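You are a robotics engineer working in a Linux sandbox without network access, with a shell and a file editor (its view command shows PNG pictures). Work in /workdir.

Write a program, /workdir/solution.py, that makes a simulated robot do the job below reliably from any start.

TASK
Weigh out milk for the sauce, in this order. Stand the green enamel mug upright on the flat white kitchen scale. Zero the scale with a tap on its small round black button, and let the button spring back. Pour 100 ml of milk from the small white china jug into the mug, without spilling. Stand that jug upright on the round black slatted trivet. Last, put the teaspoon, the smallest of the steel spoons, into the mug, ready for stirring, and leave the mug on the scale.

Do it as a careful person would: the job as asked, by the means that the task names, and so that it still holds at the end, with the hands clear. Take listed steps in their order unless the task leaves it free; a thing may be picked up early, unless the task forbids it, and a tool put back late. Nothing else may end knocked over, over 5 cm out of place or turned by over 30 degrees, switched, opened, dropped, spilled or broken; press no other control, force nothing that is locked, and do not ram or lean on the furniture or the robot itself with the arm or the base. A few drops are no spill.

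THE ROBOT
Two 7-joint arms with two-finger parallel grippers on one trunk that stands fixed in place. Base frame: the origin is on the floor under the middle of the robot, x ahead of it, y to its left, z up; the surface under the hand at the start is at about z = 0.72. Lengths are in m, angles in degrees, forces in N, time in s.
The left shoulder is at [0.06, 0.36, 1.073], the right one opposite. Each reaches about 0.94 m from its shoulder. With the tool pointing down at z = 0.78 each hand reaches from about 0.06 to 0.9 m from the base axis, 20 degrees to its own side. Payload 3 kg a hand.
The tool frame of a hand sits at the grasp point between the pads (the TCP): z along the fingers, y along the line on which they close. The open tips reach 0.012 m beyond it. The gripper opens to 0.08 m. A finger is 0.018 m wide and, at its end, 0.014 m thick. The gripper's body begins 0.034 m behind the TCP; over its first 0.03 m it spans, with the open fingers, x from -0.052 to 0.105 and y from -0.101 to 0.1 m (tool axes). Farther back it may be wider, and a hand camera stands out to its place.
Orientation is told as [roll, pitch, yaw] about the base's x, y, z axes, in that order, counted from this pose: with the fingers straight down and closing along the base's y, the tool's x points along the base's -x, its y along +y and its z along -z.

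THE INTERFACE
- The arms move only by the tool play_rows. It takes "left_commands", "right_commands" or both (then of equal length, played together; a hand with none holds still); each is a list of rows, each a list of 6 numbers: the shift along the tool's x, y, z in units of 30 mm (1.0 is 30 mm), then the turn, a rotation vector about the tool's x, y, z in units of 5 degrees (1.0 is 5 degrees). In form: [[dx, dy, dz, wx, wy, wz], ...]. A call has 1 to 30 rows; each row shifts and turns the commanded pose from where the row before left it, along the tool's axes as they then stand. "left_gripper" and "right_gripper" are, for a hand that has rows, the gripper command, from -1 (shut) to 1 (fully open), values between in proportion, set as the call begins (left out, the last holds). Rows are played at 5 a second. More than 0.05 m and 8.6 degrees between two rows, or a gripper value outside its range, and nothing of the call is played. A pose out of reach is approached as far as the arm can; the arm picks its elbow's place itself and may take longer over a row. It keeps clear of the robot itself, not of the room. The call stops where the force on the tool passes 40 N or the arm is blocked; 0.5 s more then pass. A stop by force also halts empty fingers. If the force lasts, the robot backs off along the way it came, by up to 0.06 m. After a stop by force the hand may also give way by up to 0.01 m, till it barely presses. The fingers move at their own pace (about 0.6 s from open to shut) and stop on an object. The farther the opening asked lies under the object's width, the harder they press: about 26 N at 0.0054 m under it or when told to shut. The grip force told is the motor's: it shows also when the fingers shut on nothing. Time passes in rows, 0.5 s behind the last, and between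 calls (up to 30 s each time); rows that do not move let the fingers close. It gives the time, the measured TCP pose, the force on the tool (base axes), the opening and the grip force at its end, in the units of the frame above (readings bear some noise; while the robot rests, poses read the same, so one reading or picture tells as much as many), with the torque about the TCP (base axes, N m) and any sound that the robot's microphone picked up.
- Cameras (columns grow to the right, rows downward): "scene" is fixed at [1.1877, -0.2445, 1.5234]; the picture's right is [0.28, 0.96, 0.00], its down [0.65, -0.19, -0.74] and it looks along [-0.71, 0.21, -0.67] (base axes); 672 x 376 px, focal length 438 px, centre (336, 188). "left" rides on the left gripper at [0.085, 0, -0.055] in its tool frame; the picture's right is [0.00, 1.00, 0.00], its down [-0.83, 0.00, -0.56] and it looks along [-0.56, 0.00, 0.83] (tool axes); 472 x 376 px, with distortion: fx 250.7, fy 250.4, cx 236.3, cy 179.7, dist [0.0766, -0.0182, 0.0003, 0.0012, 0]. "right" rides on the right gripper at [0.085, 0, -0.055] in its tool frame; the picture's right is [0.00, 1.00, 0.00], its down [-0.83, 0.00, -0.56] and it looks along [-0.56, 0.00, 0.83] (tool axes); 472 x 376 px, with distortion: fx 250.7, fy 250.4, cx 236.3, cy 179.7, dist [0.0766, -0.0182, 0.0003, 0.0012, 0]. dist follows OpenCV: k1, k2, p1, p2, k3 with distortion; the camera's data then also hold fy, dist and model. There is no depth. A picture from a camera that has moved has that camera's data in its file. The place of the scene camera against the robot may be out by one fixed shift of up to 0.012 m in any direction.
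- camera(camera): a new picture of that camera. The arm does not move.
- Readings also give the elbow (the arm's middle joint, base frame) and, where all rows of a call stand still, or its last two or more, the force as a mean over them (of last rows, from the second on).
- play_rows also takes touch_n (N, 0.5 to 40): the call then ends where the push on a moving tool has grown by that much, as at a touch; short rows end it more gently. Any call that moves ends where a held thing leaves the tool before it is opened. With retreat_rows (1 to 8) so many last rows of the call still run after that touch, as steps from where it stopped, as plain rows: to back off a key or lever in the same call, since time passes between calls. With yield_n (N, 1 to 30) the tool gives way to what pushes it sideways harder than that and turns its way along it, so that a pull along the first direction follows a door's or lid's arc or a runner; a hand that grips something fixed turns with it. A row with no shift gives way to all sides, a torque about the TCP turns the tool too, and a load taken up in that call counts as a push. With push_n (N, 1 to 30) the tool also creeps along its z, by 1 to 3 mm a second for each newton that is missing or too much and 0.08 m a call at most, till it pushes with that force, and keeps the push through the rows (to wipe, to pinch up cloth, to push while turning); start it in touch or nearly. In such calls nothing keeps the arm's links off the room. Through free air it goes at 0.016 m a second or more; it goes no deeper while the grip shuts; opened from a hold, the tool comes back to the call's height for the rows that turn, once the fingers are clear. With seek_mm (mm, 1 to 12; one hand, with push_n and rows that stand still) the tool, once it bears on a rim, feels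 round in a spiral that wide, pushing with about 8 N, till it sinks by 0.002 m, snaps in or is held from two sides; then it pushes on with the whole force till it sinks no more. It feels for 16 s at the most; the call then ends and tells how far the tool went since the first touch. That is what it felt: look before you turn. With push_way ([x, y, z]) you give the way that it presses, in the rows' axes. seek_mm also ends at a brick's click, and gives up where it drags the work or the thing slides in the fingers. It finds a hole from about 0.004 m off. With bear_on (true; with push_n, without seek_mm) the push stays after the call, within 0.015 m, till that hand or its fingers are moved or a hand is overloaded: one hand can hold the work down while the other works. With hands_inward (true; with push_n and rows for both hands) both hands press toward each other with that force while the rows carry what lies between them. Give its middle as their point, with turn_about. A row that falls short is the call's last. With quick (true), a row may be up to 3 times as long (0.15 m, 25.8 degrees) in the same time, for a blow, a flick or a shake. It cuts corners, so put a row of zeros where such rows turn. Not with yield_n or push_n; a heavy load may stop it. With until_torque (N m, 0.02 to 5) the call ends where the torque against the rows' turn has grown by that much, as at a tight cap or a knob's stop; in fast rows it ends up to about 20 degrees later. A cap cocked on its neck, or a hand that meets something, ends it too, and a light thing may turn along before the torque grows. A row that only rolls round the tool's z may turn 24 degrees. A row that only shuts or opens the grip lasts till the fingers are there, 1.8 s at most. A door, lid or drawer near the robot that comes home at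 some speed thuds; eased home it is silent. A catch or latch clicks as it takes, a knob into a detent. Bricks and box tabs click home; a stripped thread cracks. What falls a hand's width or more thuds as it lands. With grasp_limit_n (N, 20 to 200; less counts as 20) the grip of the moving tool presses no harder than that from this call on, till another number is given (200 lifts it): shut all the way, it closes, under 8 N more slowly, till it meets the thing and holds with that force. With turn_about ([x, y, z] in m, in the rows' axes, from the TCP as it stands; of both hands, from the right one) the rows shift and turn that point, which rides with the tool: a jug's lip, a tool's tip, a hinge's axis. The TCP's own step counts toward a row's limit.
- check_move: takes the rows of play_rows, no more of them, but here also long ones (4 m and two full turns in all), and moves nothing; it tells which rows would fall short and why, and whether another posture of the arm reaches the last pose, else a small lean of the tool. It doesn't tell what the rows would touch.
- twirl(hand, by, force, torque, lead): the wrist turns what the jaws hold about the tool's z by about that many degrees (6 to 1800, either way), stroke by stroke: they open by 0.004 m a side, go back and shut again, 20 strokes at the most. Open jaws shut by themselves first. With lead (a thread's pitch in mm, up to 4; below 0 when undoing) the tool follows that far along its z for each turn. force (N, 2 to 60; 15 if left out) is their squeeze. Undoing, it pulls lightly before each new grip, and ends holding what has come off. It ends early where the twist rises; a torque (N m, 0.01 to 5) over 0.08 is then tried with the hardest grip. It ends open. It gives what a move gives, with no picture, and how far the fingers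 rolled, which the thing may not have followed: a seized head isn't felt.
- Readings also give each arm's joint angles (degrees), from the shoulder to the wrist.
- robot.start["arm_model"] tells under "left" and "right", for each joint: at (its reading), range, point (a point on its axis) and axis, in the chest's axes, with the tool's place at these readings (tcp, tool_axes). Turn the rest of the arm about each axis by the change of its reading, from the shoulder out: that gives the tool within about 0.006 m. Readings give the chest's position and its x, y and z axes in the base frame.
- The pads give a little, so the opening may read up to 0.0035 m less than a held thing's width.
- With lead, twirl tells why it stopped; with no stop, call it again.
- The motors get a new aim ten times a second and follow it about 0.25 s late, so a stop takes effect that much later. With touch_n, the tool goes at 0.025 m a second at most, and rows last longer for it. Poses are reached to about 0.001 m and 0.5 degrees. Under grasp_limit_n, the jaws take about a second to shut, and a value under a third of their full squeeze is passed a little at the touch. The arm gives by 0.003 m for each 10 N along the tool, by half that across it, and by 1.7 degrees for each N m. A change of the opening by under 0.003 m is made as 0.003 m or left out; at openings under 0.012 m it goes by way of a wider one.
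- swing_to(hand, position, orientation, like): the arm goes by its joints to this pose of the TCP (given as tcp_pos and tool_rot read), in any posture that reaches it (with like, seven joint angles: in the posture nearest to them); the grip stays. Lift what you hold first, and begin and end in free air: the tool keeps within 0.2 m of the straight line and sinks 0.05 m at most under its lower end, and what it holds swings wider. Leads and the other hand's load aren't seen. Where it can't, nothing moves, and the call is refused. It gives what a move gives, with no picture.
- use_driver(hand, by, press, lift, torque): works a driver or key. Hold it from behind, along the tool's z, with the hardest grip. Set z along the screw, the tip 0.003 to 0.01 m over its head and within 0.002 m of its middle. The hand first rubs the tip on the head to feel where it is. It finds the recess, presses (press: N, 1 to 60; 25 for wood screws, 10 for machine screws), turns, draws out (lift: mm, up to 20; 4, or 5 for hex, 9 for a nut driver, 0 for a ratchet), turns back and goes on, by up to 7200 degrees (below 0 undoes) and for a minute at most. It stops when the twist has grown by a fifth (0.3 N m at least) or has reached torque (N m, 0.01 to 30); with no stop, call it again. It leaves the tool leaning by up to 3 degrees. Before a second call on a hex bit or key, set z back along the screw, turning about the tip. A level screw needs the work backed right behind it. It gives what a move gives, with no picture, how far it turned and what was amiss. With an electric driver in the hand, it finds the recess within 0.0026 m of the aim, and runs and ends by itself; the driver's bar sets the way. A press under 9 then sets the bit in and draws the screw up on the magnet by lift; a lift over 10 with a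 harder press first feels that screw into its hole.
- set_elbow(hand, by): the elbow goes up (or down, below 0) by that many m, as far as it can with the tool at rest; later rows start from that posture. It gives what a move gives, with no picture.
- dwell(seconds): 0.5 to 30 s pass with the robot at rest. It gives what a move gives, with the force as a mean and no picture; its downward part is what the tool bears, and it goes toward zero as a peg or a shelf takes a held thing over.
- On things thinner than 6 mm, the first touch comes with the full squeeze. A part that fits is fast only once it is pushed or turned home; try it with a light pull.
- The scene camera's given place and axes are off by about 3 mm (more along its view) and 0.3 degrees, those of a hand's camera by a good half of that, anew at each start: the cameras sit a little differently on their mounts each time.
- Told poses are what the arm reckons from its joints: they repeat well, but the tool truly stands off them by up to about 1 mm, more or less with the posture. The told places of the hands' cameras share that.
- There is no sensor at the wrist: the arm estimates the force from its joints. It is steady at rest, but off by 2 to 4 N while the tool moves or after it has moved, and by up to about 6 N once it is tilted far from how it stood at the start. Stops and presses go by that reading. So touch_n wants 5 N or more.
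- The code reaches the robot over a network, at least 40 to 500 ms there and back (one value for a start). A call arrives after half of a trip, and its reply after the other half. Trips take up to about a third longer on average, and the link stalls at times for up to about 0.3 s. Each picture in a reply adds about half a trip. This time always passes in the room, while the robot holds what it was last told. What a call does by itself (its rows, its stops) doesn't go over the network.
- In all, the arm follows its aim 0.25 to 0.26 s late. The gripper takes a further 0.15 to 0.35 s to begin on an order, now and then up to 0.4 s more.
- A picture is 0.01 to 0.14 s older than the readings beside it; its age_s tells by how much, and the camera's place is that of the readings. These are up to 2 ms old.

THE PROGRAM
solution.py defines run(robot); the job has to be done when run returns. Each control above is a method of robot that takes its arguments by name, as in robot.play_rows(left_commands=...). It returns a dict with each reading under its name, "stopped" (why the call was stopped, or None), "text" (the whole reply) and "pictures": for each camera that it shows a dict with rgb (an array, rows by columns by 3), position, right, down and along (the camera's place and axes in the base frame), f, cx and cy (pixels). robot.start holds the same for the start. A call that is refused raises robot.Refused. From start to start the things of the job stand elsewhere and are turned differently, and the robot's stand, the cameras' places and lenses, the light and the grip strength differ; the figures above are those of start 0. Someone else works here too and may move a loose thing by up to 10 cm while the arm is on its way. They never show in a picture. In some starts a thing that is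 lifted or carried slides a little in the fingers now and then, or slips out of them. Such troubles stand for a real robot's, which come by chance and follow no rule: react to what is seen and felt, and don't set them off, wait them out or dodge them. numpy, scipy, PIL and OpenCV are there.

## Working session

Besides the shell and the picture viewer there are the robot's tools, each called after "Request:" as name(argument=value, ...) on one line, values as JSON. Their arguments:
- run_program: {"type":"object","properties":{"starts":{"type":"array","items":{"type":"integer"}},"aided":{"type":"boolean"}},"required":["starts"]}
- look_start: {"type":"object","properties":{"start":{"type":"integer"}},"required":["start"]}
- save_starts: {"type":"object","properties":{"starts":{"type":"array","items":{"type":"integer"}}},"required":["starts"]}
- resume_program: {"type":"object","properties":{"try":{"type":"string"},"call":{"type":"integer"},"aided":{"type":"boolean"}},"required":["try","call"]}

Start 0 reads:
t: 0.0
left_tcp_pos: [0.431, 0.3345, 1.0711]
left_tool_rot: [0.0, 0.0, 0.0]
left_force: [0.0, 0.0, 0.0]
left_moment: [0.0, 0.0, 0.0]
left_gripper_width: 0.08
left_grasp_force: 0.1
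left_joint angles: [2.7, -31.3, 1.2, 149.4, 0.7, 62.0, 3.3]
left_elbow: [-0.034, 0.3629, 1.386]
right_tcp_pos: [0.5701, -0.1181, 1.1281]
right_tool_rot: [0.0, 0.0, 0.0]
right_force: [0.0, 0.0, 0.0]
right_moment: [0.0, 0.0, 0.0]
right_gripper_width: 0.08
right_grasp_force: 0.1
right_joint angles: [17.8, 0.9, 7.6, 109.0, -0.1, 70.2, 25.5]
right_elbow: [0.139, -0.3229, 1.388]
chest position: [-0.0, 0.0001, 1.0731]
chest axes: [[1.0, 0.0, 0.0], [0.0, 1.0, 0.0], [0.0, 0.0, 1.0]]
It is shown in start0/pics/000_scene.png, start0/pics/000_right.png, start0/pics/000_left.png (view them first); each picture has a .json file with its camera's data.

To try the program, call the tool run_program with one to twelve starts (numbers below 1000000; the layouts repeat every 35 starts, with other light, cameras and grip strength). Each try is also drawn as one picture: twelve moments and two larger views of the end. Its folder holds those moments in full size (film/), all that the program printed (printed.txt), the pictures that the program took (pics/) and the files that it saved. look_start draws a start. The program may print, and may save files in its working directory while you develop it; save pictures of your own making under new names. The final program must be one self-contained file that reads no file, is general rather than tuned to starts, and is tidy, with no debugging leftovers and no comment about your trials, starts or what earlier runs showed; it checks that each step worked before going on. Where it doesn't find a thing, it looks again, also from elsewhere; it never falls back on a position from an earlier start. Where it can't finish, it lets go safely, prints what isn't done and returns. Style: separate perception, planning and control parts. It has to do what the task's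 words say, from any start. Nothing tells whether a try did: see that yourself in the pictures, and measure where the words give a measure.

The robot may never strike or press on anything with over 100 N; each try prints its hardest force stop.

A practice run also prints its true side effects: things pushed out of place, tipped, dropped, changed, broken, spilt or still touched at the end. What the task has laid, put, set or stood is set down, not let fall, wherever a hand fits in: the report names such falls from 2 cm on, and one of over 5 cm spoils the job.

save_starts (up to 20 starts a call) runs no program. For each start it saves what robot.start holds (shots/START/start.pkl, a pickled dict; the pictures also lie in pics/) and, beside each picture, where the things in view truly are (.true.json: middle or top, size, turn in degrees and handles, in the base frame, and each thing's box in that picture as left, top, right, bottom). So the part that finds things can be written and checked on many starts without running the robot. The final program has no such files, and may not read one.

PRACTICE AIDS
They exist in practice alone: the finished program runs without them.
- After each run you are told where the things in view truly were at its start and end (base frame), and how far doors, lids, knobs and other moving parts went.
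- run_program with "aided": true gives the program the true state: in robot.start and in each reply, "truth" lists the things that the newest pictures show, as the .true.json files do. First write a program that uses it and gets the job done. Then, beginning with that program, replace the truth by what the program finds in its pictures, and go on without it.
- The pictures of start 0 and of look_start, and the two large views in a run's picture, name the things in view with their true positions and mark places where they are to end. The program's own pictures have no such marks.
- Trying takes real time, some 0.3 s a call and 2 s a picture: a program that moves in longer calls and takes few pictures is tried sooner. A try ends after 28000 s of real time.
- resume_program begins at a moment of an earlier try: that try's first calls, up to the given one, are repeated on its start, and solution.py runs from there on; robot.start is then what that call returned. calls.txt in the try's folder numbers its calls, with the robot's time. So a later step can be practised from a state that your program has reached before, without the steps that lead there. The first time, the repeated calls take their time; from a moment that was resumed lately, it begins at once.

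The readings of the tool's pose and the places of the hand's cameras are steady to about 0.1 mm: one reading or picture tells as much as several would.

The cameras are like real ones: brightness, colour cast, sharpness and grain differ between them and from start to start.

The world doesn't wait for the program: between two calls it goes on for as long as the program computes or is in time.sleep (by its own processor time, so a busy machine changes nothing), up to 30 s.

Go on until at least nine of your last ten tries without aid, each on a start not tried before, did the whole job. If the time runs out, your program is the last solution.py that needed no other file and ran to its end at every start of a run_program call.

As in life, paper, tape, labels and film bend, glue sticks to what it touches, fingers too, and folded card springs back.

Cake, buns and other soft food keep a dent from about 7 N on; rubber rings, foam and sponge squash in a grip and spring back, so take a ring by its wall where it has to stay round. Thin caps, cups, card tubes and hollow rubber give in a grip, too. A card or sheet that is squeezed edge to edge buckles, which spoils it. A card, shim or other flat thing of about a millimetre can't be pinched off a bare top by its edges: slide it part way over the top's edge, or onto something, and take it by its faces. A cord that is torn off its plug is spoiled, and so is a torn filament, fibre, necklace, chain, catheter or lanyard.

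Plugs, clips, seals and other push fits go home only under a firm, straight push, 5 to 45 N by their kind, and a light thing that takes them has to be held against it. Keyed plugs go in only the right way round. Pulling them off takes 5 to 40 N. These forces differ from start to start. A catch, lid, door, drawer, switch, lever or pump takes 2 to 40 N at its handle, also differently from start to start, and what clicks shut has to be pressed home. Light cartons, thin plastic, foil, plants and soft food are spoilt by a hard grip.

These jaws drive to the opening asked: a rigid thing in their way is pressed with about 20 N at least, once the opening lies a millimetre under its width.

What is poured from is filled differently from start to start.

```bash
cd /workdir; ls -laR . | head -50; cat start0/pics/*.json; nproc; free -g; python3 -c "import cv2, numpy, scipy; print(cv2.__version__, numpy.__version__, scipy.__version__)"; pip list 2>/dev/null
```

```text
.:
total 16
drwxr-xr-x  4 agent agent 4096 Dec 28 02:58 .
drwxr-xr-x 22 root  root  4096 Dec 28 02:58 ..
drwxr-xr-x  2 agent agent 4096 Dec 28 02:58 pics
drwxr-xr-x  3 agent agent 4096 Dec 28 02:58 start0

./pics:
total 8
drwxr-xr-x 2 agent agent 4096 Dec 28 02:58 .
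drwxr-xr-x 4 agent agent 4096 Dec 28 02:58 ..

./start0:
total 12
drwxr-xr-x 3 agent agent 4096 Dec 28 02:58 .
drwxr-xr-x 4 agent agent 4096 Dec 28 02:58 ..
drwxr-xr-x 2 agent agent 4096 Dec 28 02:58 pics

./start0/pics:
total 912
drwxr-xr-x 2 agent agent   4096 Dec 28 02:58 .
drwxr-xr-x 3 agent agent   4096 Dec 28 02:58 ..
-rw-r--r-- 1 agent agent    275 Jan  1  1970 000_left.json
-rw-r--r-- 1 agent agent 243724 Jan  1  1970 000_left.png
-rw-r--r-- 1 agent agent    271 Jan  1  1970 000_right.json
-rw-r--r-- 1 agent agent 265377 Jan  1  1970 000_right.png
-rw-r--r-- 1 agent agent    198 Jan  1  1970 000_scene.json
-rw-r--r-- 1 agent agent 400817 Jan  1  1970 000_scene.png
{"position": [0.3463, 0.3344, 1.1262], "right": [-0.0007, 1.0, -0.0009], "down": [0.8266, 0.0011, 0.5627], "along": [0.5627, -0.0004, -0.8266], "f": 250.7, "cx": 236.3, "cy": 179.7, "fy": 250.4, "dist": [0.0766, -0.0182, 0.0003, 0.0012, 0], "model": "radial", "age_s": 0.046}{"position": [0.4849, -0.1176, 1.1823], "right": [-0.0004, 1.0, -0.001], "down": [0.8265, 0.001, 0.563], "along": [0.563, -0.0006, -0.8265], "f": 250.7, "cx": 236.3, "cy": 179.7, "fy": 250.4, "dist": [0.0766, -0.0182, 0.0003, 0.0012, 0], "model": "radial", "age_s": 0.02}{"position": [1.1877, -0.2445, 1.5234], "right": [0.2807, 0.9598, 0.0], "down": [0.6455, -0.1887, -0.7401], "along": [-0.7104, 0.2077, -0.6725], "f": 438.4, "cx": 336.0, "cy": 188.0, "age_s": 0.019}2
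               total        used        free      shared  buff/cache   available
Mem:               3           0           3           0           0           3
Swap:              0           0           0
4.12.0 2.3.5 1.16.1
```

View /workdir/start0/pics/000_scene.png

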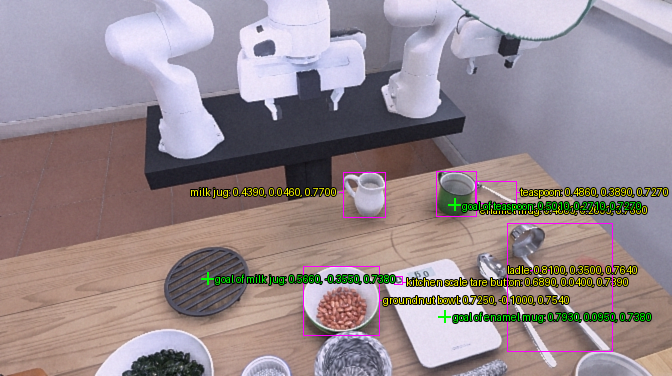

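View /workdir/start0/pics/000_right.png

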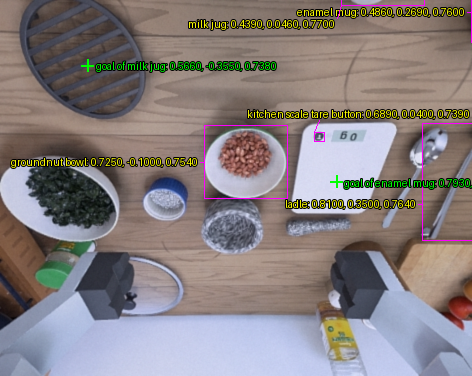

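View /workdir/start0/pics/000_left.png

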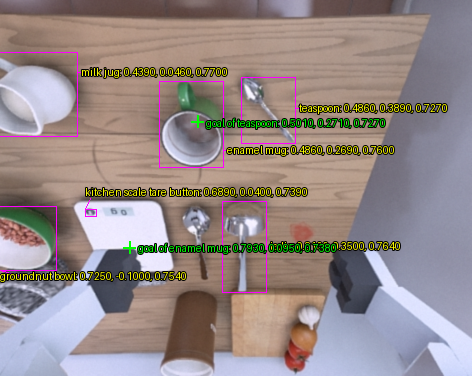

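Request:
save_starts(starts=[0,1,2,3,4,5,6,7,8,9,10,11,12,13,14,15,16,17,18,19])

```text
shots/0: start.pkl, pics/000_scene.true.json, pics/000_right.true.json, pics/000_left.true.json
shots/1: start.pkl, pics/000_scene.true.json, pics/000_right.true.json, pics/000_left.true.json
shots/2: start.pkl, pics/000_scene.true.json, pics/000_right.true.json, pics/000_left.true.json
shots/3: start.pkl, pics/000_scene.true.json, pics/000_right.true.json, pics/000_left.true.json
shots/4: start.pkl, pics/000_scene.true.json, pics/000_right.true.json, pics/000_left.true.json
shots/5: start.pkl, pics/000_scene.true.json, pics/000_right.true.json, pics/000_left.true.json
shots/6: start.pkl, pics/000_scene.true.json, pics/000_right.true.json, pics/000_left.true.json
shots/7: start.pkl, pics/000_scene.true.json, pics/000_right.true.json, pics/000_left.true.json
shots/8: start.pkl, pics/000_scene.true.json, pics/000_right.true.json, pics/000_left.true.json
shots/9: start.pkl, pics/000_scene.true.json, pics/000_right.true.json, pics/000_left.true.json
shots/10: start.pkl, pics/000_scene.true.json, pics/000_right.true.json, pics/000_left.true.json
shots/11: start.pkl, pics/000_scene.true.json, pics/000_right.true.json, pics/000_left.true.json
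shots/12: start.pkl, pics/000_scene.true.json, pics/000_right.true.json, pics/000_left.true.json
shots/13: start.pkl, pics/000_scene.true.json, pics/000_right.true.json, pics/000_left.true.json
shots/14: start.pkl, pics/000_scene.true.json, pics/000_right.true.json, pics/000_left.true.json
shots/15: start.pkl, pics/000_scene.true.json, pics/000_right.true.json, pics/000_left.true.json
shots/16: start.pkl, pics/000_scene.true.json, pics/000_right.true.json, pics/000_left.true.json
shots/17: start.pkl, pics/000_scene.true.json, pics/000_right.true.json, pics/000_left.true.json
shots/18: start.pkl, pics/000_scene.true.json, pics/000_right.true.json, pics/000_left.true.json
shots/19: start.pkl, pics/000_scene.true.json, pics/000_right.true.json, pics/000_left.true.json
```

Request:
save_starts(starts=[20,21,22,23,24,25,26,27,28,29,30,31,32,33,34,35,36,37,38,39])

```text
shots/20: start.pkl, pics/000_scene.true.json, pics/000_right.true.json, pics/000_left.true.json
shots/21: start.pkl, pics/000_scene.true.json, pics/000_right.true.json, pics/000_left.true.json
shots/22: start.pkl, pics/000_scene.true.json, pics/000_right.true.json, pics/000_left.true.json
shots/23: start.pkl, pics/000_scene.true.json, pics/000_right.true.json, pics/000_left.true.json
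shots/24: start.pkl, pics/000_scene.true.json, pics/000_right.true.json, pics/000_left.true.json
shots/25: start.pkl, pics/000_scene.true.json, pics/000_right.true.json, pics/000_left.true.json
shots/26: start.pkl, pics/000_scene.true.json, pics/000_right.true.json, pics/000_left.true.json
shots/27: start.pkl, pics/000_scene.true.json, pics/000_right.true.json, pics/000_left.true.json
shots/28: start.pkl, pics/000_scene.true.json, pics/000_right.true.json, pics/000_left.true.json
shots/29: start.pkl, pics/000_scene.true.json, pics/000_right.true.json, pics/000_left.true.json
shots/30: start.pkl, pics/000_scene.true.json, pics/000_right.true.json, pics/000_left.true.json
shots/31: start.pkl, pics/000_scene.true.json, pics/000_right.true.json, pics/000_left.true.json
shots/32: start.pkl, pics/000_scene.true.json, pics/000_right.true.json, pics/000_left.true.json
shots/33: start.pkl, pics/000_scene.true.json, pics/000_right.true.json, pics/000_left.true.json
shots/34: start.pkl, pics/000_scene.true.json, pics/000_right.true.json, pics/000_left.true.json
shots/35: start.pkl, pics/000_scene.true.json, pics/000_right.true.json, pics/000_left.true.json
shots/36: start.pkl, pics/000_scene.true.json, pics/000_right.true.json, pics/000_left.true.json
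shots/37: start.pkl, pics/000_scene.true.json, pics/000_right.true.json, pics/000_left.true.json
shots/38: start.pkl, pics/000_scene.true.json, pics/000_right.true.json, pics/000_left.true.json
shots/39: start.pkl, pics/000_scene.true.json, pics/000_right.true.json, pics/000_left.true.json
```

```bash
cd /workdir; mkdir -p dev view; cat > dev/sheet.py <<'E'
import cv2, numpy as np, sys
def sheet(files, cols, out, scale=1.0, labels=None):
    ims=[]
    for i,f in enumerate(files):
        im=cv2.imread(f) if isinstance(f,str) else f
        if scale!=1: im=cv2.resize(im,None,fx=scale,fy=scale,interpolation=cv2.INTER_CUBIC if scale>1 else cv2.INTER_AREA)
        im=im.copy()
        if labels: cv2.putText(im,str(labels[i]),(4,16),0,0.55,(0,0,255),2)
        ims.append(im)
    h=max(i.shape[0] for i in ims); w=max(i.shape[1] for i in ims)
    rows=(len(ims)+cols-1)//cols
    S=np.zeros((rows*h,cols*w,3),np.uint8)
    for i,im in enumerate(ims):
        S[i//cols*h:i//cols*h+im.shape[0], i%cols*w:i%cols*w+im.shape[1]]=im
    cv2.imwrite(out,S)
if __name__=='__main__':
    for k in range(0,36,9):
        sheet([f'shots/{i}/pics/000_scene.png' for i in range(k,k+9)],3,f'view/scenes_{k}.png',labels=list(range(k,k+9)))
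E
python3 dev/sheet.py
```

```text
(no output)
```

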